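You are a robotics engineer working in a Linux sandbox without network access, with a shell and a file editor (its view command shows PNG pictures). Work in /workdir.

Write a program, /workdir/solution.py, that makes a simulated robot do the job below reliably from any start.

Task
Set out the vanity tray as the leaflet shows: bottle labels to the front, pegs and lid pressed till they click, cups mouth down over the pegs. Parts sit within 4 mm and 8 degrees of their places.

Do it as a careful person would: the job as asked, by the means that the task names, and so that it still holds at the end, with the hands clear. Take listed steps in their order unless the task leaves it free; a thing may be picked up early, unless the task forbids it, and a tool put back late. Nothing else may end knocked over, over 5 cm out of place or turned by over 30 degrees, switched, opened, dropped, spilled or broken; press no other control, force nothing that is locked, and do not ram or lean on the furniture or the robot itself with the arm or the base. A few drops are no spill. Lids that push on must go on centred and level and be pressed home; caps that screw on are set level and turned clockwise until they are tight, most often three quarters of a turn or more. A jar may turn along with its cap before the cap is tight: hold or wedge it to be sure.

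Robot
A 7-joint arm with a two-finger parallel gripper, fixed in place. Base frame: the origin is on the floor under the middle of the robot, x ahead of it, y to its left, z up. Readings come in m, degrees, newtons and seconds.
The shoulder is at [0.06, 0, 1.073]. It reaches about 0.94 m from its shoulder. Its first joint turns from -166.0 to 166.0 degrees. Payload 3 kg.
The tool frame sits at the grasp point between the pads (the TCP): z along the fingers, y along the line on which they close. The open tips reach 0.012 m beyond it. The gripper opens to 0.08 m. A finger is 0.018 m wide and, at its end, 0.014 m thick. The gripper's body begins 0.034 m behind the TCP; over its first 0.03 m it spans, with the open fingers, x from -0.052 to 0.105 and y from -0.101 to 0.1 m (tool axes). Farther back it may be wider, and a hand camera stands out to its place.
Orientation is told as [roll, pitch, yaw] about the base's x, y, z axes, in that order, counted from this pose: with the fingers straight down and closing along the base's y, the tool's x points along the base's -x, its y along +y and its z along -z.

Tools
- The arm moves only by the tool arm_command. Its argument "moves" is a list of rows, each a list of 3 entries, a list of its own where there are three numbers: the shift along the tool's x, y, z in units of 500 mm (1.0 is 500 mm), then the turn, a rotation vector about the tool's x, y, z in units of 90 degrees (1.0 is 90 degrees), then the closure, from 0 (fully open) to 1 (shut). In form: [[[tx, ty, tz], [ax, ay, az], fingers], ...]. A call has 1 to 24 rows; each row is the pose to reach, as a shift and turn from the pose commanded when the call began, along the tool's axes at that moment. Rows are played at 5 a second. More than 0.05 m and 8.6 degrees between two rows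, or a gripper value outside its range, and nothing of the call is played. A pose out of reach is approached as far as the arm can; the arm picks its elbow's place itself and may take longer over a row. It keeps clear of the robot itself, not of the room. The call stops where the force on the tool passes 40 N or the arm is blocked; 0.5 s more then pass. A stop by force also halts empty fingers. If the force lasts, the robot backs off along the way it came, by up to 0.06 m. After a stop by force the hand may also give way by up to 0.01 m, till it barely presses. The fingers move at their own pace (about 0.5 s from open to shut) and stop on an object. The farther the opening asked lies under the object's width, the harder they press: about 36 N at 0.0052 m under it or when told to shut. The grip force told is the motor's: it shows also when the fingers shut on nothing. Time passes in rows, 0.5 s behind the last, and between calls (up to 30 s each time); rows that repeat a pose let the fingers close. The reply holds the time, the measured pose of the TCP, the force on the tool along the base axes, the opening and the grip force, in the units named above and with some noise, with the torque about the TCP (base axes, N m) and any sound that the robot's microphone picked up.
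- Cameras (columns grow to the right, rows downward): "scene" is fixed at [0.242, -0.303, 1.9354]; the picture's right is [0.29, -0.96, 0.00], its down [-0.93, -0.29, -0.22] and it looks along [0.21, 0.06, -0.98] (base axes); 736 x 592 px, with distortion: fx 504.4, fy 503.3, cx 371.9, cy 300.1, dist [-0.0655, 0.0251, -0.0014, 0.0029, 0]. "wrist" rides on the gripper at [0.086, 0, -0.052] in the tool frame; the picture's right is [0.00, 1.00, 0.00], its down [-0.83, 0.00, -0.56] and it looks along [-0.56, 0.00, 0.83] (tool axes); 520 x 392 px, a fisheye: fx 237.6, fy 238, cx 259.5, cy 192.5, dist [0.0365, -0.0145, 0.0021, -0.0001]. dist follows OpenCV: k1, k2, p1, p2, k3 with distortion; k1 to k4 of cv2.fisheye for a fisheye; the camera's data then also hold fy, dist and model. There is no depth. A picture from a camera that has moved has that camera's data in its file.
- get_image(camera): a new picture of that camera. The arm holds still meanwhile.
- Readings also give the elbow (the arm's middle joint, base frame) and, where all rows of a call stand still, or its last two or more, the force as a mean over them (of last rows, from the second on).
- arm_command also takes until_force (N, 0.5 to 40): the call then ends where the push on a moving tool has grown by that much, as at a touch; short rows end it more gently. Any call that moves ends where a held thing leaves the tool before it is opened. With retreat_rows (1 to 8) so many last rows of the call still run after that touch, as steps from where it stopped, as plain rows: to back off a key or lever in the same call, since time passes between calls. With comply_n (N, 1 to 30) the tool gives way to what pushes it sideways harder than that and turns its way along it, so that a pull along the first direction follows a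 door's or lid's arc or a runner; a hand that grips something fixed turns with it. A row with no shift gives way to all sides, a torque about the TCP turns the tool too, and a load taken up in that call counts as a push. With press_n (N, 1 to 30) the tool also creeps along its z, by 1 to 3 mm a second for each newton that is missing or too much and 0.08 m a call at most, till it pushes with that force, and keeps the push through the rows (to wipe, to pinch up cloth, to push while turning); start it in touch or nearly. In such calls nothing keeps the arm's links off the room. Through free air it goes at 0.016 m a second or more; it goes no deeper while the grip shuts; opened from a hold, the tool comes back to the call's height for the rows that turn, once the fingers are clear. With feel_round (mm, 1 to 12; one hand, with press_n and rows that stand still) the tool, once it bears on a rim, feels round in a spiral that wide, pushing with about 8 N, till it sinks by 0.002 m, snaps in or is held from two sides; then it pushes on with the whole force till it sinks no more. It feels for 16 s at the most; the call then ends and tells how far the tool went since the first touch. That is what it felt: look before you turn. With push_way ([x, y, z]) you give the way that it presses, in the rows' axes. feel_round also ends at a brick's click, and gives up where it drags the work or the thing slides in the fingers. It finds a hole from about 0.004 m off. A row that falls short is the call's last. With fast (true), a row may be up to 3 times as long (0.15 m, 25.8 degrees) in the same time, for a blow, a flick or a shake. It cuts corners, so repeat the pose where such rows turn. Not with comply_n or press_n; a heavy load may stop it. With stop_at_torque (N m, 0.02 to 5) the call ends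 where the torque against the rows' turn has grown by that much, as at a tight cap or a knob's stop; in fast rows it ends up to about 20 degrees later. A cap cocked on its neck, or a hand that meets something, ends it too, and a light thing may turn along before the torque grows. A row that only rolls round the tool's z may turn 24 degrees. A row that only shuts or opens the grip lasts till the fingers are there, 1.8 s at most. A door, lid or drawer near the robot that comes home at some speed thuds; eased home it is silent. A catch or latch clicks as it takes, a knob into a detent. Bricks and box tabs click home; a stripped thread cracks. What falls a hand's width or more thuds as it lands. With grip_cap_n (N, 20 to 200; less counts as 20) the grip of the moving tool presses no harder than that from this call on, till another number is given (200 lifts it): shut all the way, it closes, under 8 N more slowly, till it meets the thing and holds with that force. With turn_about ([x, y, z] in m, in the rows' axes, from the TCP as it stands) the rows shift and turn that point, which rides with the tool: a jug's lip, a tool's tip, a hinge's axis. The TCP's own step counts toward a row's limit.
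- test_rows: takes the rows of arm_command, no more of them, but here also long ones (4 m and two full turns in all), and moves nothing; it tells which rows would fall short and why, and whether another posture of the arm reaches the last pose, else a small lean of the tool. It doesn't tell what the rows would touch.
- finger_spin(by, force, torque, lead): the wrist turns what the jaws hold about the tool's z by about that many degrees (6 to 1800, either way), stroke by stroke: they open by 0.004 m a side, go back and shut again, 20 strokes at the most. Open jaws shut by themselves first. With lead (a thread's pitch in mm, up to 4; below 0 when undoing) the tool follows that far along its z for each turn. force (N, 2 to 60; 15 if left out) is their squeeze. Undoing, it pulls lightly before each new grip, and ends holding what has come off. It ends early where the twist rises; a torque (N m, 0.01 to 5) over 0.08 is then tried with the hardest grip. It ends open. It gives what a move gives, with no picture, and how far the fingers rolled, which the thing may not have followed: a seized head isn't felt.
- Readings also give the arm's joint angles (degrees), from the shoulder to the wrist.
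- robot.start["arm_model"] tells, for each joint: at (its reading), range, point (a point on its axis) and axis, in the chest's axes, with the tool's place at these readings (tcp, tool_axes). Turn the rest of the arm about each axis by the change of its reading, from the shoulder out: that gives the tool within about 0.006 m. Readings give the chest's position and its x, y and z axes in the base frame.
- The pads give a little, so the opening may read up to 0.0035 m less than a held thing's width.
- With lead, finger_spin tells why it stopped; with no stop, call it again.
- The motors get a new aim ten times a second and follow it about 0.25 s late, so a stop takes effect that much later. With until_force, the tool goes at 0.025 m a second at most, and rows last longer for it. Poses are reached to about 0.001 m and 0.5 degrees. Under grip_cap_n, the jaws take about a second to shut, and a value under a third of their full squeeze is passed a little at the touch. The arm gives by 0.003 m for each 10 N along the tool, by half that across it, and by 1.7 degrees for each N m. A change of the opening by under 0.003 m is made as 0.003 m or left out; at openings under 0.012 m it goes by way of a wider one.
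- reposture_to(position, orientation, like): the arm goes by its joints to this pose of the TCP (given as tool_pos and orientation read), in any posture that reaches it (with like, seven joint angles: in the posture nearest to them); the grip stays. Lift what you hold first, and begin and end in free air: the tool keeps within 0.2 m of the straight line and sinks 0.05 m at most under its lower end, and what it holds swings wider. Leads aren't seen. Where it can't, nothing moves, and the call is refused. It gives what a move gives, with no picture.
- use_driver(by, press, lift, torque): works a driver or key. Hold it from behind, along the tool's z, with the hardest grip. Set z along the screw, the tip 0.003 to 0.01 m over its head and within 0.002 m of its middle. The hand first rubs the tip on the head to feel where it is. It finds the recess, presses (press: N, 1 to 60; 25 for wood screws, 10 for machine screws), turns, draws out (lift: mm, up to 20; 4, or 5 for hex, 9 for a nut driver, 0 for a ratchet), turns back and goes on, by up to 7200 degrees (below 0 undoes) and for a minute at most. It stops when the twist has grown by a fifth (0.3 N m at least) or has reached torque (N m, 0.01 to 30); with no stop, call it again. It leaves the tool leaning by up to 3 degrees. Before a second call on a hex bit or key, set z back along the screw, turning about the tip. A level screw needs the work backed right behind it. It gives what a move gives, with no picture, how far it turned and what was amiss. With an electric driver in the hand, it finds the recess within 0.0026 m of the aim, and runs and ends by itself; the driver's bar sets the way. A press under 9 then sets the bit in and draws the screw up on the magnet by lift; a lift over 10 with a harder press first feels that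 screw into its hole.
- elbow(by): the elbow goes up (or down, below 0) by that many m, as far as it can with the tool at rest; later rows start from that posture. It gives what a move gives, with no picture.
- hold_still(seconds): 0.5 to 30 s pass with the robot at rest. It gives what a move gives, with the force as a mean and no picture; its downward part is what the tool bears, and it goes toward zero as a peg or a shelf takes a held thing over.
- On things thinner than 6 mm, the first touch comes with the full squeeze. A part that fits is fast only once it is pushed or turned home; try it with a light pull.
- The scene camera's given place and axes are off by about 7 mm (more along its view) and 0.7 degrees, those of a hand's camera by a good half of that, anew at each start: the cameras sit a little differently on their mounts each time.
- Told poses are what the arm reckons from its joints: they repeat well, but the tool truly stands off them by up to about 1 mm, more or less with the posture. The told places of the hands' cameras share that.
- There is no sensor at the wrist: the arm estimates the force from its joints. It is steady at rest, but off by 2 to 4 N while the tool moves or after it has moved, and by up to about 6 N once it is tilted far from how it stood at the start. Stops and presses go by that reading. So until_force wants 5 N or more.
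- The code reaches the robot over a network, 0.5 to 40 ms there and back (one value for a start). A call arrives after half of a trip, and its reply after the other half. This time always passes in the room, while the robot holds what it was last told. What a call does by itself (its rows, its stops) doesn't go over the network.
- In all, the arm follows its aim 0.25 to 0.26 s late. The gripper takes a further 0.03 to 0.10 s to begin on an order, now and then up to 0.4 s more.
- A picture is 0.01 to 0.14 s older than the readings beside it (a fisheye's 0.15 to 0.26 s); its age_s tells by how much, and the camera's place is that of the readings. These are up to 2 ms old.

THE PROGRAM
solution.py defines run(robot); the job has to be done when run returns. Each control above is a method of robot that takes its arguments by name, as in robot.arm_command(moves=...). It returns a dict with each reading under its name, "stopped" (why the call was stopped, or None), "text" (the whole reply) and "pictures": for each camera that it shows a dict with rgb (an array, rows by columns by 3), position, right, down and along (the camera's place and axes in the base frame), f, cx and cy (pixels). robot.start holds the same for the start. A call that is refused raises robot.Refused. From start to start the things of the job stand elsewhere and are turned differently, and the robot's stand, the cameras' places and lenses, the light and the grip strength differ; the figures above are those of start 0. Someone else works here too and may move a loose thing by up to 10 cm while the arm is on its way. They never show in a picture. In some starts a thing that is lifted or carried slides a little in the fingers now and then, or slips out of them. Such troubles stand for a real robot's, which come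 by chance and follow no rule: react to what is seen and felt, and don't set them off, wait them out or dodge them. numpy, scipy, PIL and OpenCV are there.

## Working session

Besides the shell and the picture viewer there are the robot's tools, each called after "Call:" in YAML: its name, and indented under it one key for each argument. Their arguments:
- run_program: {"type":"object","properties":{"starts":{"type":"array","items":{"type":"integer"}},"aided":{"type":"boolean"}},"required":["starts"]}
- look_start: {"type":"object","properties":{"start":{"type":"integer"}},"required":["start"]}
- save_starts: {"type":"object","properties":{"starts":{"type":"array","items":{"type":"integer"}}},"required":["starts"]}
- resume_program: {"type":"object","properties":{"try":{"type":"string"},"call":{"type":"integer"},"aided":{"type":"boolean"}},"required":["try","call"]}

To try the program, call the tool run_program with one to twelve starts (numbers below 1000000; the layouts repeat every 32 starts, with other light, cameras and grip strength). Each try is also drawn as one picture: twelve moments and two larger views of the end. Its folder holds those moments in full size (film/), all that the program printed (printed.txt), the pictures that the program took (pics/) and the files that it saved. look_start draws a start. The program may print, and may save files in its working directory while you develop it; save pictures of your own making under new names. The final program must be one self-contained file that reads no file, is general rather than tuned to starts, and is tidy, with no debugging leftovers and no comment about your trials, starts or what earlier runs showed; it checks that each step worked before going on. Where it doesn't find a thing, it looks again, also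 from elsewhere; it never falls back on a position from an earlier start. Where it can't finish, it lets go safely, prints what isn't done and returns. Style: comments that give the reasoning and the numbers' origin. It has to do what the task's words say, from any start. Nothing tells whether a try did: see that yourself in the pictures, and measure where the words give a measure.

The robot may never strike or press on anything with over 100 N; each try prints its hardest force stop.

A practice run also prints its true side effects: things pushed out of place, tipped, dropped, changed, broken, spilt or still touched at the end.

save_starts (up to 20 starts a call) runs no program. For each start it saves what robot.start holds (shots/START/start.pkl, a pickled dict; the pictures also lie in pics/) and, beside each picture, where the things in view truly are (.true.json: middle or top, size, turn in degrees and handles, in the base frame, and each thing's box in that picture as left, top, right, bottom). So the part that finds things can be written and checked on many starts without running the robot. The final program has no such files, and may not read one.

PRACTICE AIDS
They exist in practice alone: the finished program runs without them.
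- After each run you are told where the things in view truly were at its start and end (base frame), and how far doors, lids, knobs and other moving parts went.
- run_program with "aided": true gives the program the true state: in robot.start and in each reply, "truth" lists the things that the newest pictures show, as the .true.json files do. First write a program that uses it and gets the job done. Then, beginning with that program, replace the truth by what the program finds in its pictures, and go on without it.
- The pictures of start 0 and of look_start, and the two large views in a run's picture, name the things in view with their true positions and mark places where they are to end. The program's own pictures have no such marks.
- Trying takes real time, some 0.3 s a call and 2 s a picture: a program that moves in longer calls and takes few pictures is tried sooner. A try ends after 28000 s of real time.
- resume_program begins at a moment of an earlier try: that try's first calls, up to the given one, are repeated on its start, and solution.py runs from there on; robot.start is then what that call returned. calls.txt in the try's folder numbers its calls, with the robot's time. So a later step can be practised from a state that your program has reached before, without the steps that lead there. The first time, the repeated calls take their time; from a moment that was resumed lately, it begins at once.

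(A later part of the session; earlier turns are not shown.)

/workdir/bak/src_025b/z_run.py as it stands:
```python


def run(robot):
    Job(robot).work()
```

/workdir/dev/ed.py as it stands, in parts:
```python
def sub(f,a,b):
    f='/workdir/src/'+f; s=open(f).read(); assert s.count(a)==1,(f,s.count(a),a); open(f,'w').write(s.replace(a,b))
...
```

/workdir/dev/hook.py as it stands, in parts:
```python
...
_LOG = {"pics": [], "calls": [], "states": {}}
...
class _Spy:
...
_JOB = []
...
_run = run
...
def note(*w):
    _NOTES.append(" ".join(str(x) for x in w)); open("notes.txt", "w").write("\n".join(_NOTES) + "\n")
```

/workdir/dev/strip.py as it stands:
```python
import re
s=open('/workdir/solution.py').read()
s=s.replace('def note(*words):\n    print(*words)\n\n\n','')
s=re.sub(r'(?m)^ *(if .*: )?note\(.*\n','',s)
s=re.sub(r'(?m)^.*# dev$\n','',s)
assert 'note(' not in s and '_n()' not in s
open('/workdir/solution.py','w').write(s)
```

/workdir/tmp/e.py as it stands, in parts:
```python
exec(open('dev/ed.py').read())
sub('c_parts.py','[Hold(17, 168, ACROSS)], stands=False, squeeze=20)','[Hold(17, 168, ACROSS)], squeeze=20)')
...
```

```bash
cd /workdir; sed -n 1,300p src/g_job.py
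```

```text
# ----------------------------------------------------------------------------------------------
# The job
# ----------------------------------------------------------------------------------------------

@dataclass
class Load:
    """The part in the fingers."""
    thing: Thing
    grip: Grip
    pose: np.ndarray    # in the tool frame
    width: float        # the opening that was read once it was gripped
    origin: Place
    taken_at: np.ndarray

    @property
    def edge_on(self):
        """Whether the camera sees no more of it than a thin edge."""
        return self.grip.hold.width < 5

    def skin(self):
        return transform(self.pose, self.thing.kind.shape.skin(7 * MM))

    def as_seen(self, step):
        """Its pose in the tool frame after a shift and a turn, and wider between the pads by a share."""
        squash = (self.width / MM + 1) / self.grip.hold.width if self.thing.kind.dent else 1
        return stepped(step) @ np.diag([1, squash + step[6], 1, 1]) @ self.pose

    def fit(self, views, others, reaches, start=(0, 0, 0), slack=1.0):
        """Fits it to pictures: (support, pose). It starts so far (mm) along the pads and down
        between them, and turned by so many degrees."""
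        kind = self.thing.kind
        along, sink, turn = start
        start = np.array([*(along * MM * np.eye(3)[0] - sink * MM * views[0].tool[2, :3]), 0, turn * DEG, 0, 0])
        # The pads give a little. What is held by one end droops, and what came out of a holder may
        # have leant in it. Rounded edges make it look narrower, which must not pass for distance.
        sigma = [0.8 * MM * slack, 0.4 * MM, 0.6 * MM * slack, (1 if self.grip.hold.x else 0.3) * DEG,
                 (0.8 if self.thing.home else 0.4) * DEG * slack, 0.3 * DEG,
                 (2 if kind.dent else 0.5) * MM / np.ptp(transform(self.pose, kind.shape.corners())[:, 1])]
        fit = fit_edges(kind.shape, lambda step: [(view, view.camera, view.tool @ self.as_seen(start + step))
                                                  for view in views], sigma, reaches, others)
        return fit.support, stepped(start + fit.step) @ self.pose

    def fit_slid(self, views, others, alongs=(0,), sinks=(0,), turns=(0,), slack=3):
        """The best fit among these ways in which it can have slid between the pads."""
        return max((self.fit(views, others, (4, 3, 2, 2), start, slack) for start in product(alongs, sinks, turns)),
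                   key=lambda fit: fit[0])


SINKS = range(0, 24, 4)     # mm; a part that has slid farther is no longer between the pads


class Job:
    def __init__(self, robot):
        self.arm = Arm(robot)
        self.world = World()
        self.load = None
        self.astray = []        # things that are not where they were thought to be
        self.cleared = []       # things that only seemed so, for the way the hand looked at them

    # Getting about ---------------------------------------------------------------------------

    def check_load(self, look=False):
        """Raises trouble if the fingers have lost their load."""
        arm, load = self.arm, self.load
        if load is None:
            return
        if load.thing.kind.dent:    # so light a grip hardly shows in the readings
            there = not (look or arm.alarmed) or load.fit_slid([arm.look()], self.world.obstacles(), sinks=SINKS)[0] > 0.35
        else:
            there = arm.width > 0.6 * load.width and arm.state["gripper_force"] > 5
        if not there:
            # It has fallen to the counter, or on to what stands there, somewhere under the hand.
            T = arm.tool @ load.pose
            self.world.put(load.thing, upright(*T[:2, 3], self.world.counter, yaw_of(T)))
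            self.load = self.world.carried = None
            load.thing.label = 0
            self.astray.append(load.thing)
            raise Trouble(f"the {load.thing.name} slipped out of the fingers")

    def move(self, poses, **options):
        arm = self.arm
        for _ in range(3):
            arrived = arm.follow(poses, **options)
            self.check_load()
            if arrived:
                return
            if arm.state["stopped"] and not arm.alarmed:
                break
            poses = poses[np.argmin([gap(arm.tool, T)[0] for T in poses]):]
        raise Trouble(f"the arm did not get there ({arm.state['stopped'] or 'out of reach'})")

    def route(self, goal):
        """A way to the goal. A load is carried low, so as not to fall far. The empty hand goes high
        if it can, over things that someone may have moved meanwhile."""
        arm, terrain = self.arm, self.world.terrain()
        skin = gripper_skin(max(arm.width, arm.opening))
        if self.load:
            return plan_route(arm.chain, terrain, arm.tool, arm.joints, goal, np.vstack([skin, self.load.skin()]))
        return (plan_route(arm.chain, terrain, arm.tool, arm.joints, goal, skin, goal[2, 3])
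                or plan_route(arm.chain, terrain, arm.tool, arm.joints, goal, skin))

    def travel(self, goal):
        route = self.route(goal)
        if route is None:
            raise Trouble("there is no way to get there")
        self.move(route[:-1])
        self.arm.tidy_posture()     # here it still has room all round
        self.check_load()
        if gap(self.arm.aimed, goal)[0] > 3 * MM:
            self.move([goal])

    def fly(self, position, yaw, tilt):
        """Takes a picture from high over everything; yaw counts from the bearing."""
        arm = self.arm
        bearing, radius = arm.chain.polar(np.array(position))
        for radius in np.clip(radius, 0.40, 0.74) + np.array([0, -0.05, 0.05, -0.1, 0.1, -0.16]):
            place = arm.chain.shoulder[:2] + radius * np.array([np.cos(bearing), np.sin(bearing)])
            route = self.route(pose([*place, position[2]], tool_axes(bearing + yaw * DEG, tilt * DEG)))
            if route:
                arm.follow(route)
                arm.tidy_posture()
                break
        return arm.look()

    def lower(self, goal, marks=(), force=6):
        """Goes straight down to the goal till it touches; tells how far it stopped short.

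        A stop takes effect a quarter of a second late, so it crawls near the marks: the heights
        over the goal at which a touch is to be expected."""
        arm, marks = self.arm, list(marks)
        for _ in range(5):
            before, heights = arm.tool, [max(arm.aimed[2, 3] - goal[2, 3], MM)]
            while heights[-1] > 0:
                near = any(-3 * MM < heights[-1] - mark < 6 * MM for mark in marks)
                heights.append(max(heights[-1] - (1.2 if near else 4) * MM, 0))
            arrived = arm.follow([shifted(goal, height * UP) for height in heights[1:]], until_force=force)
            self.check_load()
            # The force reading jumps by some newtons as the arm sets off, so a stop is a touch
            # only if a second try gets no farther.
            if arrived or before[2, 3] - arm.tool[2, 3] < 0.8 * MM:
                break
            marks.append(arm.tool[2, 3] - goal[2, 3])
        return arm.tool[2, 3] - goal[2, 3]

    # Surveying -------------------------------------------------------------------------------

    def find_tray(self):
        self.arm.follow([self.arm.raised(1.12 - self.arm.tool[2, 3])])
        tray = self.world.tray
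        for bearing in np.radians([20, -20, 55, -55, 0]):
            out = np.array([np.cos(bearing), np.sin(bearing)])
            view = self.fly((*(self.arm.chain.shoulder[:2] + 0.52 * out), 1.14), 0, -10)
            search = Search([view], upright(*0.5 * out, COUNTER, bearing), (1.0, 1.2), 5 * MM)
            for T in search.candidates(tray, 3):
                T, fit = fit_pose(TRAY.shape, T, [view], [0.01, 0.01, 0.01, 0.01, 0.01, 0.05], (5, 3, 2))
                if fit.support > 0.6 and fit.count > 250:
                    tray.pose = upright(*T[:2, 3], COUNTER, yaw_of(T))
                    return view
        raise Trouble("the tray is nowhere to be seen")

    def calibrate(self, views, doubt):
        """Finds how the hand camera really sits, and the tray, from pictures taken all round it.
        The camera is turned about the pads, and shifted by about doubt at most."""
        def placing(step):
            mount = pose(PAD_TIPS) @ stepped(step) @ pose(-PAD_TIPS) @ self.arm.mount
            return [(view, view.tool @ mount, nudged(start, step[6:])) for view in views]

        start = self.world.tray.pose
        sigma = [doubt] * 3 + [0.5 * DEG] * 3 + [0.01, 0.01, 2 * MM, 0, 0, 2 * DEG]     # the tray lies flat
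        fit = fit_edges(TRAY.shape, placing, sigma, (12, 9, 6, 4, 3, 2, 2))
        for view, camera, tray in placing(fit.step):
            view.camera = camera
        self.arm.mount = inverse(view.tool) @ camera
        self.world.tray.pose, self.world.counter = tray, tray[2, 3]
        note("calibrated", round(fit.support, 3), 1000 * (place_by_pads(views) - self.arm.mount[:3, 3]))

    def sweep(self, turn=0, height=0.34):
        """Pictures of the counter all round the tray."""
        stations = [(0.44, 0, 175, -22), (0.22, 0.02, 175, -22), (-0.2, 0.1, 175, -22), (-0.42, 0.08, 175, -22),
                    (-0.44, -0.12, 0, -15), (-0.22, -0.16, 0, -15), (0.2, -0.16, 0, -15), (0.44, -0.14, 0, -15)]
        return [self.fly(transform(self.world.tray.pose, (x, y, height)), yaw + turn, tilt)
                for x, y, yaw, tilt in stations]

    def survey(self):
        world = self.world
        views = [self.find_tray()]
        over = transform(world.tray.pose, (0, -0.04, 0.29))
        views += [self.fly(over, yaw, tilt) for yaw, tilt in ((-85, 0), (0, 18), (0, -25), (90, 0), (175, 0))]
        self.calibrate(views, 5 * MM)
        # From afar a shift of the camera looks much like a turn; the pads, close by, tell them apart.
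        self.arm.mount[:3, 3] = place_by_pads(views)
        self.calibrate(views, 0)
        views += self.sweep()
        world.take_stock(views)
        if len(world.standing()) < len(world.things):
            world.take_stock(views + self.sweep(turn=-80, height=0.31))
        world.extent = Delaunay([thing.pose[:2, 3] for thing in world.standing()])

    def seek(self, thing):
        """Looks for a thing that is not where it was: near there from several sides, then all over."""
        world, views = self.world, []
        for yaw in (0, 180, 90, -90) if thing.pose is not None else ():
            views.append(self.fly((*thing.kind.middle(thing.pose)[:2], world.counter + 0.29), yaw, -22))
            # What lies may be propped on something, which takes pictures from all sides to tell.
            if len(views) in (2, 4) and world.relocate(thing, views) and (len(views) == 4 or lean_of(thing.pose) < 5 * DEG):
                return True
        last, thing.pose, thing.label, thing.host = thing.pose, None, 0, None
        world.take_stock(views + self.sweep(turn=-40, height=0.31), fallen=True)
        if thing.pose is None:
            thing.pose = last   # whatever is there now stays an obstacle
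            return False
        return True

    # Taking ----------------------------------------------------------------------------------

    def approach(self, move):
        """Comes down over the part; tells whether all is still as the move was planned for."""
        thing, world, arm, planned = move.thing, self.world, self.arm, move.thing.pose
        arm.opening = move.grip.opening
        hover = over(thing, planned @ move.grip.tool, arm.opening)
        high = shifted(hover, max(world.counter + 0.24 - hover[2, 3], 0.03) * UP)
        views = []
        if self.route(high):
            self.travel(high)
            views.append(arm.look())
            loose = [other for other in world.standing(*self.cleared) if not other.host]
            self.astray += world.missing(loose, views[0])
            if self.astray:
                return False
            self.move([hover])
        else:
            self.travel(hover)
        views.append(arm.look())
        # It may have been moved since the first picture.
        latest = world.refine(thing, thing.pose, views[-1:])[1]
        note(f"  latest {latest:.2f}")
        if latest < FOUND and not thing.host and thing not in self.cleared:
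            self.astray.append(thing)
            return False
        doubt = 3 * MM
        if thing.kind is SIGN and thing.host:   # edge on it shows little; its slot tells more
            T, rating = world.refine(thing.host, thing.host.pose, views)
            note(f"  holder {rating:.2f}", 1000 * (T[:3, 3] - thing.host.pose[:3, 3]))
            if rating > FOUND:
                world.put(thing.host, T)
                doubt = 0.2 * MM
        T, rating = world.refine(thing, thing.pose, views, doubt)
        note(f"  hover {rating:.2f}", 1000 * (T[:3, 3] - planned[:3, 3]), round(wrap(yaw_of(T) - yaw_of(planned)) / DEG, 1))
        if len(thing.kind.alike) > 1:
            turned = [T @ upright(0, 0, 0, turn * DEG) for turn in thing.kind.alike]
            counts = [sum(view.confirms(thing.kind.shape, each, world.obstacles(thing)) for view in views)
                      for each in turned]
            note(f"  alike {counts[0]:.0f} {max(counts):.0f} {np.median(counts):.0f}", thing.kind.alike[np.argmax(counts)])
            if max(counts) > counts[0] + 8:
                T, rating = world.refine(thing, turned[np.argmax(counts)], views)
        if rating < FOUND:
            self.astray.append(thing)
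            return False
        world.put(thing, T)
        world.read_marks(thing, views)
        distance, angle = gap(planned, thing.pose)
        return distance < 4 * MM and angle < 9 * DEG

    def take(self, move):
        thing, arm, grip, kind = move.thing, self.arm, move.grip, move.thing.kind
        tool = thing.pose @ grip.tool
        self.move([shifted(tool, (arm.tool[2, 3] - tool[2, 3]) * UP)])
        feel = 3 * MM * (kind is SIGN and lying(thing.pose))    # for so thin a thing, the tips must be right down
        if self.lower(shifted(tool, -feel * UP), marks=[feel] * bool(feel), force=8) > 3 * MM + feel:
            self.astray.append(thing)
            raise Trouble("the hand met something on its way down")
        if kind.dent:
            # The fingers overshoot on a soft wall and come back; the wall takes a second to follow.
            for _ in range(2):
                arm.set_opening((grip.hold.width - kind.dent) * MM)
                arm.rest(1)
        else:
            arm.set_opening(0, grip_cap_n=kind.squeeze)
            # The pads give, and so the opening reads up to 3.5 mm under the width.
            if not max(grip.hold.width - 5, 1) < arm.width / MM < grip.hold.width + 3:
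                self.astray.append(thing)
                raise Trouble(f"the fingers did not close on the {thing.name}")
        origin = Place(thing.pose) if thing.host is None else Place(inverse(thing.host.pose) @ thing.pose, thing.host, 0.03)
        # The pads have centred and squared it. Along them it is off by what the hand was off.
        miss = inverse(arm.tool) @ tool
        held = stepped([miss[0, 3], 0, miss[2, 3], 0, miss[0, 2], 0]) @ inverse(grip.tool)
        self.load = load = Load(thing, grip, held, arm.width, origin, arm.tool)
        self.world.carried, thing.host, thing.seated = thing, None, False
        thing.clicked = False
        # A wide search would take one face of the thin sign for the other.
        before = load.pose
        views, others = [arm.look()], self.world.obstacles()
        support, held = load.fit(views, others, (2, 2, 2) if load.edge_on else (4, 3, 2, 2))
        rival, other = load.fit_slid(views, others, alongs=(-2.5, 2.5), slack=1)
        load.pose = other if rival > support + 0.15 and not load.edge_on else held
        note(f"  closed w{arm.width * 1000:.1f} f{arm.state['gripper_force']} s{support:.2f} r{rival:.2f}", 1000 * (load.pose - before)[:3, 3])

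    # Setting down ----------------------------------------------------------------------------
```

```bash
cd /workdir; sed -n 300,560p src/g_job.py; cat src/z_run.py; cat dev/hook.py
```

```text
    # Setting down ----------------------------------------------------------------------------

    def aim(self, place):
        """The tool's pose that has the part at the place."""
        return place.pose @ inverse(self.load.pose)

    def clear_of(self, tool, room):
        """The tool raised till the part that it holds is so far over all that is under it."""
        headroom = self.world.terrain().headroom(transform(tool, self.load.skin()), 2)
        return shifted(tool, (room - headroom) * UP)

    def feel_foot(self, place):
        """Finds by touch how far the part has slid, by setting it on the rim beside its place."""
        arm, load = self.arm, self.load
        on_rim = shifted(self.aim(place), place.depth * UP)
        # Off to the side of a pad, the push can't turn it between the pads.
        sides = np.sign([-load.pose[1, 3]]) if load.grip.hold.x else (1, -1)
        tools = np.array([shifted(on_rim, side * off * MM * unit(on_rim[:3, 1] * [1, 1, 0]))
                          for off in (7, 4) for side in sides])
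        margins = self.world.terrain().margin(carried(tools, gripper_skin(arm.width)))
        beside = tools[np.minimum(margins, 4).argmax()]
        self.move([shifted(beside, (arm.tool[2, 3] - beside[2, 3]) * UP)])
        sunk = self.lower(shifted(beside, -0.012 * UP), marks=np.arange(0, 0.04, 0.006)) - 0.012
        note("  felt", round(1000 * sunk, 1), _n())
        self.move([arm.raised(0.008)])
        if abs(sunk) > 2.5 * MM:
            load.pose = inverse(arm.tool) @ shifted(arm.tool @ load.pose, -sunk * UP)

    def gauge(self, place, views, landed, feel):
        """Finds how the part sits in the fingers now, and how a bottle's label faces in them."""
        load, others = self.load, self.world.obstacles()
        kind, before = load.thing.kind, load.pose
        support, held = load.fit(views, others, (3, 2, 2))
        rival, slid = load.fit_slid(views, others, sinks=SINKS)
        note(f"  gauge {support:.2f}", 1000 * (held - before)[:3, 3], f"slid {rival:.2f}", 1000 * (slid - before)[:3, 3], _n())
        if rival < 0.35:
            self.check_load(look=True)
        # Rims behind the part can pass for its own edges, so it takes a touch to prove a slide.
        sinks = np.linalg.norm(slid[:3, 3] - held[:3, 3]) > 3 * MM and rival > support + 0.15
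        if place.snug(kind) and (feel or sinks):
            self.feel_foot(place)
            support, held = load.fit(views, others, (3, 2, 2))
        # A landing on a rim pushes one side of its foot up, which can turn it between the pads.
        if landed or support < 0.45:
            rival, turned = load.fit_slid(views, others, sinks=(0,) if support > 0.45 else SINKS,
                                          turns=(0, -3, 3, -7, 7, -12, 12), slack=2)
            note(f"  refit {support:.2f} turned {rival:.2f}", 1000 * (turned - load.pose)[:3, 3], round(gap(turned, load.pose)[1] / DEG))
            held = turned if rival > support + (0.1 if landed else 0.25) else held
        load.pose = held
        if kind is BOTTLE and not lying(load.origin.pose):
            turn = label_turn(load.thing, [(view, view.tool @ held) for view in views], others)
            note("  label", turn and round(turn / DEG))
            if turn is not None:
                load.pose, load.thing.label = held @ upright(0, 0, 0, turn), 1e3 * np.abs(wrap(ROUND_ABOUT))
            elif place.host:
                load.thing.label = 0
                raise Trouble("its label is not where it seemed to be")

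    def line_up(self, place, landed, feel):
        """Looks at the part and its place from two heights over it, and corrects for both."""
        arm, world, load, views = self.arm, self.world, self.load, []
        for room in (0.04, 0.02):
            self.move([self.clear_of(self.aim(place), room)], stride=0.02)
            views.append(arm.look())
        if not load.edge_on:
            self.gauge(place, views, landed, feel)
        elif place.host:    # it hardly shows against the tray
            self.feel_foot(place)
        if place.host:
            for view in views:
                view.own.append((load.thing.kind.shape, view.tool @ load.pose))
            world.realign(place.host, views)
        if world.terrain().headroom(transform(self.aim(place), gripper_skin(load.grip.opening)), 0) < -2 * MM:
            raise Trouble("held as it is now, it leaves the hand no room")

    def insert(self, place, offset):
        """Lowers the part at its place, off by so much; tells how high it stuck, or 0 if it is in."""
        arm, load = self.arm, self.load
        home = shifted(self.aim(place), offset)
        start = shifted(home, (place.depth + 6 * MM) * UP)
        self.move([shifted(start, max(arm.tool[2, 3] - start[2, 3], 0) * UP)], stride=0.012)
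        arm.clicked = False
        height = self.lower(shifted(home, -3 * MM * UP), marks=(place.depth + 3 * MM, 3 * MM)) - 3 * MM
        # If the floor does not come, the part has been pushed up in the fingers. But a cup is held
        # too lightly for the floor to be felt.
        if height < -2.4 * MM and not load.thing.kind.dent:
            height = self.lower(shifted(home, -0.013 * UP), marks=(0.004, 0.01)) - 0.013
        note("  lowered", 1000 * offset[:2], 1000 * (arm.tool - home)[:3, 3], "of", place.depth * 1000, arm.state["ft_force"], _n())
        if not (load.thing.clicks and place.host and place.host.name == load.thing.seat[0]):
            return height if height > (3 * MM if place.snug(load.thing.kind) else 0.022) else 0
        if not arm.clicked:
            # The arm gives by some millimetres for each 10 N, so it is sent well past the seat.
            arm.follow([arm.raised(-0.022)], stride=1.1 * MM, until_force=22)
            note("  pushed", arm.clicked, 1000 * (arm.tool - home)[:3, 3], arm.state["ft_force"])
        if not arm.clicked:
            arm.feel_round(force=25, spiral=5)
            note("  pressed", arm.clicked, 1000 * (arm.tool - home)[:3, 3], arm.state["ft_force"], arm.state["stopped"])
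        return 0 if arm.clicked else max(height, place.depth)

    def prop(self):
        """Leans the sign on the back wall of its slot; tells its pose there.

        Upright on its thin foot it tips at the least jolt, by the 10 degrees that the slot allows."""
        arm, load = self.arm, self.load
        rim = pose((0, 0, load.thing.depth * MM))
        leaning = arm.tool @ load.pose @ rim @ stepped([0, 1.8 * MM, 0, -2 * DEG, 0, 0]) @ inverse(rim)
        tool = leaning @ inverse(load.pose)
        self.move([arm.raised(2 * MM), shifted(tool, 2 * MM * UP)], stride=2 * MM)
        self.lower(shifted(tool, -2 * MM * UP), marks=(2 * MM,))
        return leaning

    def release(self, T):
        """Lets go of the part, which is now at T, and lifts the hand off it."""
        load, arm = self.load, self.arm
        self.world.put(load.thing, T)
        self.load = self.world.carried = None
        arm.set_opening(load.grip.opening)
        self.move([over(load.thing, arm.aimed, arm.opening)], stride=0.012)

    def set_down(self, place):
        thing, arm = self.load.thing, self.arm
        self.travel(self.clear_of(self.aim(place), 0.04))
        # The pockets leave about 1 mm of play. If the part lands on a rim twice, try all round,
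        # first along the pads, where the pictures tell least.
        ring = circle(1, 0, sides=8)[[0, 4, 2, 6, 1, 5, 3, 7]] @ rotation(tool_angles(arm.tool)[0] * UP).T
        offsets = np.vstack([np.zeros((2, 3)), -1.4 * ring, -2.6 * ring]) * MM
        height = 0
        for count, offset in enumerate(offsets if place.snug(thing.kind) else offsets[:1]):
            # If it was not the rim that stopped it, it has slid in the fingers.
            slid = count > 0 and abs(height - place.depth) > 3 * MM
            if slid or count in (0, 1, 4, 10):
                self.line_up(place, landed=count > 0 or lying(self.load.origin.pose), feel=slid)
            height = self.insert(place, offset)
            if not height:
                break
            over_rim = self.aim(place)[2, 3] + place.depth + 6 * MM
            self.move([arm.raised(max(over_rim - arm.tool[2, 3], 6 * MM))], stride=0.012)
        else:
            raise Trouble(f"the {thing.name} does not go in")
        thing.host, thing.clicked = place.host, arm.clicked
        self.release(self.prop() if thing.kind is SIGN and place.host else place.pose)
        self.confirm(thing, place)

    def confirm(self, thing, place):
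        """Looks whether the part has stayed as it was set; if it seems not, from other sides too."""
        world, views = self.world, [self.arm.look()]
        for yaw in (90, -90, None):
            T, rating = world.refine(thing, thing.pose, views, 1.5 * MM)
            askew, rival = world.best(thing, caught(thing.kind, place), views, 1.5 * MM)
            note(f"  after {rating:.2f} rival {rival:.2f}", 1000 * (T[:3, 3] - place.pose[:3, 3]), round(gap(T, place.pose)[1] / DEG, 1))
            if rating > max(rival + 0.06, FOUND) or yaw is None:
                break
            views.append(self.fly(place.pose[:3, 3] + 0.25 * UP, yaw, -22))
        if thing.kind is BOTTLE and place.host:
            turn = label_turn(thing, [(views[0], T)], world.obstacles(thing))
            note("  label after", turn and round(turn / DEG))
            if turn and abs(turn) > 9 * DEG:    # from up here it is read to within 6 degrees
                T = T @ upright(0, 0, 0, turn)
        world.put(thing, T if rating >= rival else askew)
        thing.seated = max(rating, rival) > GONE and world.in_seat(thing)
        if max(rating, rival) <= GONE:
            self.astray.append(thing)

    def recover(self):
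        """After trouble: puts back what is still in the fingers, and lifts the hand clear."""
        if self.load:
            load = self.load
            # Back where it was; on the counter, so turned that the hand is as it was when it took it.
            back = load.taken_at @ load.pose
            back = back if lying(back) else upright(*load.origin.pose[:3, 3], yaw_of(back))
            try:
                self.set_down(load.origin if load.origin.host else Place(back))
            except Trouble as trouble:
                print(f"While putting the {load.thing.name} back: {trouble}.")
        self.let_go()

    def let_go(self):
        """Lowers what is in the fingers on to whatever is under it, opens, and lifts the hand clear."""
        arm, world = self.arm, self.world
        if self.load:
            thing = self.load.thing
            try:
                self.lower(arm.raised(world.counter - transform(arm.tool, self.load.skin())[:, 2].min()))
                self.astray.append(thing)
                self.release(arm.tool @ self.load.pose)
            except Trouble as trouble:
                print(f"While letting go of the {thing.name}: {trouble}.")
        arm.set_opening(min(max(arm.opening, arm.width + 8 * MM), FULL_OPENING))
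        arm.follow([arm.raised(max(world.counter + 0.22 - arm.tool[2, 3], 0))], stride=0.02)

    # The whole -------------------------------------------------------------------------------

    def round_up(self):
        """Finds the things that have gone astray, holders first, since their contents go with them.
        Tells which of them were not found."""
        astray, self.astray, lost = self.astray, [], []
        for thing in self.world.things.values():
            if thing in astray or any(other.host is thing and not other.seated for other in astray):
                before = thing.pose
                if not self.seek(thing):
                    lost.append(thing)
                if before is not None and gap(before, thing.pose)[0] < 4 * MM:
                    self.cleared.append(thing)
                thing.seated = bool(thing.seat) and thing not in lost and self.world.in_seat(thing)
        return lost

    def see_to(self, thing):
        """Gets one part into its seat."""
        troubles = 0
        for _ in range(16):
            move = NO_MOVE
            try:
                if thing.pose is None:
                    self.astray.append(thing)
                if thing in self.round_up():
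                    print(f"The {thing.name} is nowhere to be seen.")
                    note("TROUBLE lost", thing.name)
                    return
                if thing.seated:
                    return
                move = next_move(self.arm, self.world, thing)
                if np.isinf(move.cost):
                    print(f"There is no way to take the {thing.name} and set it in.")
                    note("TROUBLE no way", thing.name)
                    return
                note(move.thing.name, "seat" if move.place.host else "ASIDE", "cost %.1f" % move.cost, "w", move.grip.hold.width, (tool_angles(move.grip.tool)[:2] / DEG).round(), "call", _n())
                if self.approach(move):
                    self.take(move)
                    self.set_down(move.place)
            except Trouble as trouble:
                print(f"{thing.name}: {trouble}.")
                note("TROUBLE", trouble, _n())
                self.recover()
                if move.grip:
                    move.thing.failed += (move.grip,)
                troubles += 1
                if troubles == 5:
                    return

    def inspect(self):
        """Looks the tray over; what does not show in its seat any more is sought."""
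        world = self.world
        for x in (-0.13, 0.13):
            view = self.fly(transform(world.tray.pose, (x, -0.03, 0.27)), 0, -5)
            self.astray += world.missing([thing for thing in world.standing() if thing.seated], view)
        self.round_up()

    def work(self):
        """Goes through the leaflet, and once more for whatever is left."""
        self.survey()
        things = self.world.things
        parts = [thing for thing in things.values() if thing.seat]
        for _ in range(2):
            for part in parts:
                needed = things[part.covers or part.seat[0]]
                if not part.seated and (needed.seated or needed is self.world.tray):
                    part.failed = ()
                    self.see_to(part)
            self.inspect()
            if all(part.seated for part in parts):
                break


def run(robot):
    job = Job(robot)
    try:
        job.work()
    except Trouble as trouble:
        print(f"Giving up: {trouble}.")
        job.let_go()
    left = [thing.name for thing in job.world.things.values() if thing.seat and not thing.seated]
    print("Not done: " + ", ".join(left) + "." if left else "The tray is set out.")


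# ---- development logging (never in the final file)
import pickle as _pickle, traceback as _tb, base64 as _b64
_LOG = {"pics": [], "calls": [], "states": {}}
_STATE = None
_ONLY = []
_DROP = []
_DROPPING = []
#STATE
_TN={'caddy':'amenity caddy','dispenser':'hand wash dispenser','yellow carton':'shower cap carton','pink carton':'cotton bud carton','teal kit':'teal dental kit','orange kit':'orange dental kit','soap':'lavender soap','shampoo':'shampoo miniature','shower gel':'shower gel miniature','body lotion':'body lotion miniature','left cup':'rinse cup','right cup':'rinse cup','dish':'china soap dish','conditioner':'conditioner miniature','jar':'cotton pad jar','comb':'comb carton','sign':'welcome sign','left peg':'cup peg','right peg':'cup peg','lid':'wooden jar lid'}
_BASE = _STATE["call"] if _STATE else 0
def _n(): return _BASE + len(_LOG["calls"])
class _Spy:
    def __init__(s, r): s.r = r; s.start = _STATE["start"] if _STATE else r.start; s.Refused = r.Refused
    def __getattr__(s, n):
        def call(**kw):
            if len(_LOG["calls"]) > 1300 + 100 * _DROPS or sum(x.startswith("TROUBLE") for x in _NOTES) > 7 + 2 * _DROPS: raise SystemError("dev guard")
            dropping = n == "arm_command" and _DROPPING and _DROPPING.pop()
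            if dropping:
                rows = kw["moves"]; k = min(int(np.random.default_rng(_n()).integers(4, 17)), len(rows) - 5)
                wide = max(1 - (_JOB[0].arm.width + 0.012) / 0.08, 0)
                kw = dict(moves=rows[:k] + [[r[0], r[1], wide] for r in (rows[k], rows[k + 1], rows[k + 2], rows[k + 2])] + [rows[k + 2]] * 4)
            out = getattr(s.r, n)(**kw)
            if dropping: out["stopped"] = "DROPPED in row %d: the held thing left the tool" % k; note("   at", out["tool_pos"])
            j = _JOB[0]
            if n == "get_image":
                _LOG["pics"].append(dict(width=j.arm.width, tool=j.arm.tool, truth=out.get("truth"), call=_n() + 1, camera=kw["camera"],
                    poses={k: t.pose for k, t in j.world.things.items()}, holding=j.load and j.load.thing.name, held=j.load and j.load.pose))
            _LOG["calls"].append((n, kw, {k: v for k, v in out.items() if k not in ("pictures", "truth")}))
            if out.get("heard"): note("   HEARD", out["heard"], "call", _n())
            if out.get("stopped") and "as much as was asked" not in out["stopped"] and "bears again" not in out["stopped"]: note("   STOPPED", out["stopped"][:70], "call", _n())
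            return out
        return call
_JOB = []
_init = Job.__init__
def _init2(self, robot):
    _JOB.append(self); _init(self, robot)
    if _STATE:
        self.arm.state, self.arm.opening, self.arm.mount = _STATE["arm"]
        self.world.counter = _STATE["counter"]; self.world.extent = Delaunay(_STATE["extent"])
        for k, (p, host, seated, label) in _STATE["things"].items():
            t = self.world.things[k]; t.pose, t.host, t.seated, t.label = p, host and self.world.things[host], seated, label
        self.survey = lambda: None
Job.__init__ = _init2
_see = Job.see_to
def _see2(self, thing):
    if not thing.seated:
        w, a = self.world, self.arm
        st = {k: v for k, v in a.robot.start.items() if k not in ("pictures", "truth")}
        st["pictures"] = {"wrist": {k: v for k, v in a.robot.start["pictures"]["wrist"].items() if k != "rgb"}}
        _LOG["states"].setdefault(thing.name, dict(call=_n(), start=st, arm=({k: v for k, v in a.state.items() if k not in ("pictures", "truth")}, a.opening, a.mount),
            counter=w.counter, extent=w.extent.points, things={k: (t.pose, t.host and t.host.name, t.seated, t.label) for k, t in w.things.items()}))
    if _ONLY and thing.name not in _ONLY: return
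    _see(self, thing)
Job.see_to = _see2
_DROPS = len(_DROP)
_follow, _travel = Arm.follow, Job.travel
def _travel2(self, goal):
    if self.load and self.load.thing.name in _DROP:
        _DROP.remove(self.load.thing.name); _DROPPING.append(True)
    _travel(self, goal)
Job.travel = _travel2
_relocate = World.relocate
def _relocate2(self, thing, views):
    found = _relocate(self, thing, views)
    mid = transform(thing.pose, thing.kind.shape.corners().mean(0) * [0, 0, 0] + thing.kind.shape.corners()[:, 2].max() / 2 * UP)
    for t in _LOG["pics"][-1]["truth"] or []:
        if t["name"] == _TN.get(thing.name) and "centre" in t: note("   TRUTH", thing.name, t["centre"], "tilt", t["tilt"], "yaw", t["yaw"], t["foot_top_z"], "err", 1000 * (mid - t["centre"]) if found else None, "lean", round(lean_of(thing.pose) / DEG))
    return found
World.relocate = _relocate2
_run = run
def run(robot):
    np.set_printoptions(precision=1, suppress=True, linewidth=200)
    try:
        _run(_Spy(robot))
    except Exception:
        print(_tb.format_exc()); raise
    finally:
        j = _JOB[0]
        _LOG.update(base=_BASE, mount=j.arm.mount, tray=j.world.tray.pose, counter=j.world.counter, start={k: v for k, v in j.arm.robot.start.items() if k != "pictures"},
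                    end={k: (t.pose, t.seated) for k, t in j.world.things.items()})
        _pickle.dump(_LOG, open("log.pkl", "wb"))

_NOTES = []
def note(*w):
    _NOTES.append(" ".join(str(x) for x in w)); open("notes.txt", "w").write("\n".join(_NOTES) + "\n")
```

```bash
cd /workdir; cat > /tmp/e1.py <<'EOF'
exec(open('dev/ed.py').read())
f='dev/hook.py'
sub(f,"import pickle as _pickle,","import time as _time\n_T = {}\nimport pickle as _pickle,")
sub(f,"            out = getattr(s.r, n)(**kw)\n","            _t0 = _time.time(); out = getattr(s.r, n)(**kw); _e = _T.setdefault(n, [0, 0.0]); _e[0] += 1; _e[1] += _time.time() - _t0; out['wall'] = _time.time() - _t0\n")
sub(f,"    try:\n        _run(_Spy(robot))","    _t0 = _time.time()\n    try:\n        _run(_Spy(robot))")
sub(f,"        j = _JOB[0]\n        _LOG.update(","        note('TIMES', round(_time.time() - _t0), 'cpu', round(_time.process_time()), {k: (v[0], round(v[1])) for k, v in _T.items()})\n        j = _JOB[0]\n        _LOG.update(")
EOF
python /tmp/e1.py; dev/build.sh; cat dev/ed.py dev/build.sh dev/story.py dev/fall.py; ls runs | tail -8; ps aux --sort=-%cpu | head -5; df -h /workdir | tail -1
```

```text
def sub(f,a,b):
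    f='/workdir/src/'+f; s=open(f).read(); assert s.count(a)==1,(f,s.count(a),a); open(f,'w').write(s.replace(a,b))
def between(f,a,b,new):
    f='/workdir/src/'+f; s=open(f).read(); i=s.index(a); j=s.index(b,i) if b else len(s); open(f,'w').write(s[:i]+new+s[j:])
#!/bin/bash
cd /workdir; cat src/[a-z]_*.py > solution.py
if [ "$1" != final ]; then cat dev/hook.py >> solution.py; else python3 dev/strip.py; fi
python3 -c "import ast;ast.parse(open('solution.py').read())"
# one line for each part: what happened to it
import sys,re
for d in sys.argv[1:]:
    if d.startswith('-'): continue
    print('==',d); line=''; 
    for l in open('/workdir/runs/'+d+'/notes.txt'):
        l=l.rstrip(); m=re.match(r'(\w[\w ]*?) (seat|ASIDE) cost (\S+) w (\S+) \[ *(\S+) +(\S+?) *\] call (\d+)',l)
        if m: line+=' | %s %s c%.0f @%s'%(m[1],m[2],float(m[3]),m[7]); continue
        if l.startswith('TROUBLE'): line+=' DROP' if 'slipped' in l and drop else ' !!'+l[8:50]; drop=False
        elif 'DROPPED' in l: drop=True
        elif l.startswith('   TRUTH'):
            m=re.search(r'tilt (\d+).*err (.*) lean (\d+)',l); e=[abs(float(x)) for x in re.findall(r'-?[\d.]+',m[2])]
            if not e or max(e)<60 or 'cup' not in l: line+=' (t%s/%s e%s)'%(m[1],m[3],'%.0f'%max(e) if e else '-')
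        elif l.startswith('   relocate') and 'there' not in l:
            m=re.match(r'   relocate (.*?) (-?\d\.\d\d) .* (\d+)$',l); line+=' <%s %s l%s>'%(m[1][:9],m[2],m[3])
        elif l.startswith('  lowered'): line+=' v'
        elif l.startswith('found'): line+=' '+l
        elif 'HEARD' in l and 'snap' not in l: line+=' '+l.split()[1]
        elif 'STOPPED' in l and 'left the tool' not in l: line+=' STOP['+l[30:62]+']'
        elif l.startswith('calib'): drop=False
    parts=line.split(' | '); out=[]; last=None
    for p in parts:
        n=re.match(r'(.*?) (seat|ASIDE)',p); n=n and n[1]
        if n==last and n: out[-1]+=';'+p[len(n):]
        else: out.append(p)
        last=n
    for o in out:
        if o.strip() and ('-a' in sys.argv or not re.fullmatch(r'[\w ]+ seat c\d+ @\d+( DROP( thud)?( <[^>]* l0>)( \(t0/0 e[012]\))*; seat c\d+ @\d+)?(; seat c\d+ @\d+)* v',o.replace(' thud',''))): print(o[:900])
    print(open('/workdir/runs/'+d+'/printed.txt').read().strip().split('\n')[-1])
exec(open('/workdir/dev/common.py').read())
def views_after(d,call,n):
    L=pickle.load(open(d+'/log.pkl','rb')); i=[k for k,m in enumerate(L['pics']) if m['call']>call][0]
    L,V=load_run(d,i,i+n); return L,V
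def world_at(L,v):
    W=World(); W.counter=L['counter']
    for k,p in v.meta['poses'].items(): W.things[k].pose=p
    for t in W.things.values():
        if t.seat and t.pose is not None:
            t.clicked=True; t.seated=W.things[t.seat[0]].pose is not None and W.in_seat(t); t.clicked=t.seated
    W.extent=Delaunay([p[:2,3] for p in L['pics'][20]['poses'].values() if p is not None])
    return W
def around(v,p,w=150,s=2.5):
    c=v.project(np.array(p)[None])[0][0]; return crop((v.rgb*1.2).clip(0,255).astype(np.uint8),c[0],c[1],w,w,s)
026_start3
026_start7
026_start9
027_start35
028_start10
028_start11
029_start18
029_start39
USER       PID %CPU %MEM    VSZ   RSS TTY      STAT START   TIME COMMAND
root        51  0.6  0.0      0     0 ?        S    04:31   4:38 [kswapd0]
root         1  0.3  0.3  66496 14348 ?        S<Ll 04:31   2:11 /process_api --firecracker-init --addr 0.0.0.0:2024 --max-ws-buffer-size 32768 --block-local-connections --log-vsock-port 5002 --control-vsock-port 5001 --listen-vsock-port 2024 --tcp-readiness-only --auth-required
root      8029  0.2  0.0      0     0 ?        I    15:39   0:05 [kdamond.0]
/dev/vda        252G  4.0G   78G   5% /
Traceback (most recent call last):
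  File "/tmp/e1.py", line 3, in <module>
    sub(f,"import pickle as _pickle,","import time as _time\n_T = {}\nimport pickle as _pickle,")
    ~~~^^^^^^^^^^^^^^^^^^^^^^^^^^^^^^^^^^^^^^^^^^^^^^^^^^^^^^^^^^^^^^^^^^^^^^^^^^^^^^^^^^^^^^^^^^
  File "<string>", line 2, in sub
FileNotFoundError: [Errno 2] No such file or directory: '/workdir/src/dev/hook.py'
```

Call:
run_program:
  starts: [19,20,21]
  aided: true

```text
start 19: the program ran to its end; ended at 743 s after 489 calls; force stops 0; side effects: none; picture: runs/030_start19/film.png
truly, at the start (base frame, m): hand wash dispenser middle [0.609, 0.616, 0.835], turned -73.0 degrees; amenity caddy middle [0.331, 0.532, 0.771], turned 34.0 degrees; shower cap carton middle [0.443, 0.711, 0.79], turned 83.0 degrees; cotton bud carton middle [0.368, 0.795, 0.79], turned -100.0 degrees; teal dental kit middle [0.327, 0.687, 0.84], turned 47.0 degrees; comb carton middle [0.299, 0.658, 0.82], turned 47.0 degrees; orange dental kit middle [0.276, 0.633, 0.84], turned 47.0 degrees; welcome sign middle [0.166, 0.513, 0.785], turned 47.0 degrees; rinse cup middle [0.736, 0.108, 0.782], turned -54.0 degrees; rinse cup middle [0.811, 0.189, 0.782], turned -58.0 degrees; shampoo miniature middle [0.44, 0.099, 0.781], turned -130.0 degrees; conditioner miniature middle [0.341, 0.289, 0.781], turned -28.0 degrees; shower gel miniature middle [0.545, 0.175, 0.781], turned -130.0 degrees; body lotion miniature middle [0.478, 0.223, 0.781], turned 96.0 degrees; china soap dish middle [0.106, 0.648, 0.751], turned -174.0 degrees; lavender soap middle [0.251, 0.377, 0.75], turned -119.0 degrees
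truly, at the end (base frame, m): hand wash dispenser middle [0.47, 0.506, 0.845], turned -46.0 degrees; amenity caddy middle [0.544, 0.438, 0.781], turned -45.0 degrees; shower cap carton middle [0.519, 0.445, 0.805], turned 135.0 degrees; cotton bud carton middle [0.551, 0.413, 0.805], turned -45.0 degrees; teal dental kit middle [0.531, 0.468, 0.85], turned -45.0 degrees; comb carton middle [0.553, 0.446, 0.83], turned -45.0 degrees; orange dental kit middle [0.576, 0.424, 0.85], turned -45.0 degrees; welcome sign middle [0.634, 0.218, 0.79], turned -45.0 degrees; rinse cup middle [0.721, 0.262, 0.792], turned -56.0 degrees; rinse cup middle [0.664, 0.319, 0.792], turned -59.0 degrees; shampoo miniature middle [0.474, 0.381, 0.791], turned -43.0 degrees; conditioner miniature middle [0.506, 0.35, 0.791], turned -46.0 degrees; shower gel miniature middle [0.537, 0.318, 0.791], turned -42.0 degrees; body lotion miniature middle [0.569, 0.286, 0.791], turned -44.0 degrees; china soap dish middle [0.417, 0.438, 0.761], turned -46.0 degrees; lavender soap middle [0.415, 0.436, 0.774], turned -46.0 degrees
The tray is set out.

start 20: the program ran to its end; ended at 871 s after 564 calls; force stops 0; side effects: none; picture: runs/030_start20/film.png
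truly, at the start (base frame, m): hand wash dispenser middle [0.487, 0.594, 0.835], turned -133.0 degrees; amenity caddy middle [0.4, 0.506, 0.771], turned 40.0 degrees; shower cap carton middle [0.422, 0.657, 0.79], turned 162.0 degrees; cotton bud carton middle [0.215, 0.635, 0.79], turned 147.0 degrees; teal dental kit middle [0.374, 0.612, 0.84], turned 47.0 degrees; comb carton middle [0.347, 0.582, 0.82], turned 47.0 degrees; orange dental kit middle [0.324, 0.557, 0.84], turned 47.0 degrees; welcome sign middle [0.215, 0.436, 0.785], turned 47.0 degrees; rinse cup middle [0.767, -0.021, 0.782], turned -64.0 degrees; rinse cup middle [0.889, 0.085, 0.782], turned -50.0 degrees; shampoo miniature middle [0.487, 0.239, 0.781], turned -136.0 degrees; conditioner miniature middle [0.49, 0.158, 0.781], turned 83.0 degrees; shower gel miniature middle [0.581, 0.048, 0.781], turned 112.0 degrees; body lotion miniature middle [0.545, 0.106, 0.781], turned 164.0 degrees; china soap dish middle [0.305, 0.363, 0.751], turned 17.0 degrees; lavender soap middle [0.367, 0.287, 0.75], turned -49.0 degrees
truly, at the end (base frame, m): hand wash dispenser middle [0.541, 0.436, 0.845], turned -44.0 degrees; amenity caddy middle [0.615, 0.367, 0.781], turned -45.0 degrees; shower cap carton middle [0.59, 0.373, 0.805], turned 135.0 degrees; cotton bud carton middle [0.621, 0.342, 0.805], turned 135.0 degrees; teal dental kit middle [0.602, 0.397, 0.85], turned -45.0 degrees; comb carton middle [0.624, 0.375, 0.83], turned -45.0 degrees; orange dental kit middle [0.647, 0.354, 0.85], turned -45.0 degrees; welcome sign middle [0.705, 0.147, 0.79], turned -45.0 degrees; rinse cup middle [0.791, 0.192, 0.792], turned -62.0 degrees; rinse cup middle [0.733, 0.249, 0.792], turned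 -50.0 degrees; shampoo miniature middle [0.544, 0.311, 0.791], turned -44.0 degrees; conditioner miniature middle [0.576, 0.28, 0.791], turned -45.0 degrees; shower gel miniature middle [0.608, 0.247, 0.791], turned -45.0 degrees; body lotion miniature middle [0.64, 0.216, 0.791], turned -44.0 degrees; china soap dish middle [0.488, 0.367, 0.761], turned -45.0 degrees; lavender soap middle [0.488, 0.367, 0.774], turned -45.0 degrees
The tray is set out.

start 21: the program ran to its end; ended at 1267 s after 771 calls; force stops 0; side effects: none; picture: runs/030_start21/film.png
truly, at the start (base frame, m): hand wash dispenser middle [0.402, 0.559, 0.835], turned -112.0 degrees; amenity caddy middle [0.381, 0.786, 0.771], turned -83.0 degrees; shower cap carton middle [0.163, 0.623, 0.79], turned -115.0 degrees; cotton bud carton middle [0.486, 0.639, 0.79], turned 118.0 degrees; teal dental kit middle [0.336, 0.631, 0.84], turned 45.0 degrees; comb carton middle [0.308, 0.603, 0.82], turned 45.0 degrees; orange dental kit middle [0.284, 0.579, 0.84], turned 45.0 degrees; welcome sign middle [0.17, 0.462, 0.785], turned 45.0 degrees; rinse cup middle [0.764, 0.057, 0.782], turned -45.0 degrees; rinse cup middle [0.848, 0.117, 0.782], turned -139.0 degrees; shampoo miniature middle [0.75, -0.063, 0.781], turned 135.0 degrees; conditioner miniature middle [0.557, 0.062, 0.781], turned -88.0 degrees; shower gel miniature middle [0.51, 0.23, 0.781], turned -75.0 degrees; body lotion miniature middle [0.37, 0.221, 0.781], turned -113.0 degrees; china soap dish middle [0.355, 0.326, 0.751], turned 146.0 degrees; lavender soap middle [0.269, 0.392, 0.75], turned -42.0 degrees
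truly, at the end (base frame, m): hand wash dispenser middle [0.506, 0.471, 0.845], turned -44.0 degrees; amenity caddy middle [0.579, 0.404, 0.781], turned -45.0 degrees; shower cap carton middle [0.554, 0.41, 0.805], turned -44.0 degrees; cotton bud carton middle [0.586, 0.379, 0.805], turned 135.0 degrees; teal dental kit middle [0.566, 0.434, 0.85], turned -45.0 degrees; comb carton middle [0.588, 0.412, 0.83], turned -45.0 degrees; orange dental kit middle [0.61, 0.39, 0.85], turned -45.0 degrees; welcome sign middle [0.67, 0.182, 0.79], turned -45.0 degrees; rinse cup middle [0.756, 0.227, 0.792], turned -45.0 degrees; rinse cup middle [0.699, 0.284, 0.792], turned -139.0 degrees; shampoo miniature middle [0.509, 0.347, 0.791], turned -45.0 degrees; conditioner miniature middle [0.541, 0.315, 0.791], turned -46.0 degrees; shower gel miniature middle [0.572, 0.282, 0.791], turned -45.0 degrees; body lotion miniature middle [0.604, 0.251, 0.791], turned -44.0 degrees; china soap dish middle [0.453, 0.403, 0.761], turned -45.0 degrees; lavender soap middle [0.453, 0.404, 0.774], turned -45.0 degrees
soap: the soap slipped out of the fingers.
body lotion: the body lotion slipped out of the fingers.
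body lotion: the body lotion slipped out of the fingers.
The tray is set out.
```

```bash
cd /workdir; python dev/story.py 030_start19 030_start20 030_start21; ls -la --time-style=full-iso runs/030_start19 | head; for s in 19 20 21; do ls -l --time-style=full-iso runs/030_start$s/pics | sed -n '2p;$p'; done
cat > /tmp/e1.py <<'EOF'
exec(open('dev/ed.py').read())
f='../dev/hook.py'
sub(f,"import pickle as _pickle,","import time as _time\n_T = {}\nimport pickle as _pickle,")
sub(f,"            out = getattr(s.r, n)(**kw)\n","            _t0 = _time.time(); out = getattr(s.r, n)(**kw); _e = _T.setdefault(n, [0, 0.0]); _e[0] += 1; _e[1] += _time.time() - _t0; out['wall'] = _time.time() - _t0\n")
sub(f,"    try:\n        _run(_Spy(robot))","    _t0 = _time.time()\n    try:\n        _run(_Spy(robot))")
sub(f,"        j = _JOB[0]\n        _LOG.update(","        note('TIMES', round(_time.time() - _t0), 'cpu', round(_time.process_time()), {k: (v[0], round(v[1])) for k, v in _T.items()})\n        j = _JOB[0]\n        _LOG.update(")
EOF
python /tmp/e1.py
```

```text
== 030_start19
sign seat c0 @445 v v
The tray is set out.
== 030_start20
orange kit ASIDE c4 @172 v
yellow carton ASIDE c7 @215 v; seat c0 @239 v
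sign seat c0 @513 v v v v
The tray is set out.
== 030_start21
teal kit ASIDE c7 @171 v
caddy ASIDE c2 @190 v; seat c0 @219 v
pink carton ASIDE c1 @266 v; seat c0 @291 v
soap seat c3 @421 !!the soap slipped out of the fingers 431 <soap 0.79 l0> (t0/0 e2); seat c2 @440 v
body lotion seat c4 @530 !!the body lotion slipped out of the fingers <body loti 0.69 l91> (t90/91 e1) <body loti 0.76 l90> (t90/90 e0); ASIDE c6 @553 v; ASIDE c4 @574 v; seat c2 @594; seat c2 @598; seat c2 @603 !!the body lotion slipped out of the fingers <body loti 0.72 l0> (t0/0 e1); seat c3 @619 v
sign seat c0 @640 (t2/2 e2); seat c0 @656 (t2/2 e2); seat c0 @672 (t2/3 e2); seat c0 @689 (t2/3 e1); seat c0 @705 (t2/3 e1); seat c0 @722 (t2/3 e1); seat c0 @739 v
The tray is set out.
total 2408
drwxr-xr-x  4 agent agent    4096 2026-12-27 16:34:06.499692573 +0000 .
drwxr-xr-x 59 agent agent    4096 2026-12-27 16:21:06.739659684 +0000 ..
-rw-r--r--  1 agent agent   11310 1970-01-01 00:00:00.000000000 +0000 calls.txt
drwxr-xr-x  2 agent agent    4096 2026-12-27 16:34:06.455692571 +0000 film
-rw-r--r--  1 agent agent 1226929 1970-01-01 00:00:00.000000000 +0000 film.png
-rw-r--r--  1 agent agent 1054131 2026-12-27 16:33:36.935691326 +0000 log.pkl
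-rw-r--r--  1 agent agent    8480 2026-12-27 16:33:31.263879894 +0000 notes.txt
drwxr-xr-x  2 agent agent   12288 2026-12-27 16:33:36.695270619 +0000 pics
-rw-r--r--  1 agent agent      21 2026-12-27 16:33:36.927691326 +0000 printed.txt
-rw-r--r-- 1 agent agent    275 1970-01-01 00:00:00.000000000 +0000 000_scene.json
-rw-r--r-- 1 agent agent 264461 1970-01-01 00:00:00.000000000 +0000 535_wrist.png
-rw-r--r-- 1 agent agent    276 1970-01-01 00:00:00.000000000 +0000 000_scene.json
-rw-r--r-- 1 agent agent 316824 1970-01-01 00:00:00.000000000 +0000 612_wrist.png
-rw-r--r-- 1 agent agent    274 1970-01-01 00:00:00.000000000 +0000 000_scene.json
-rw-r--r-- 1 agent agent 320422 1970-01-01 00:00:00.000000000 +0000 826_wrist.png
```

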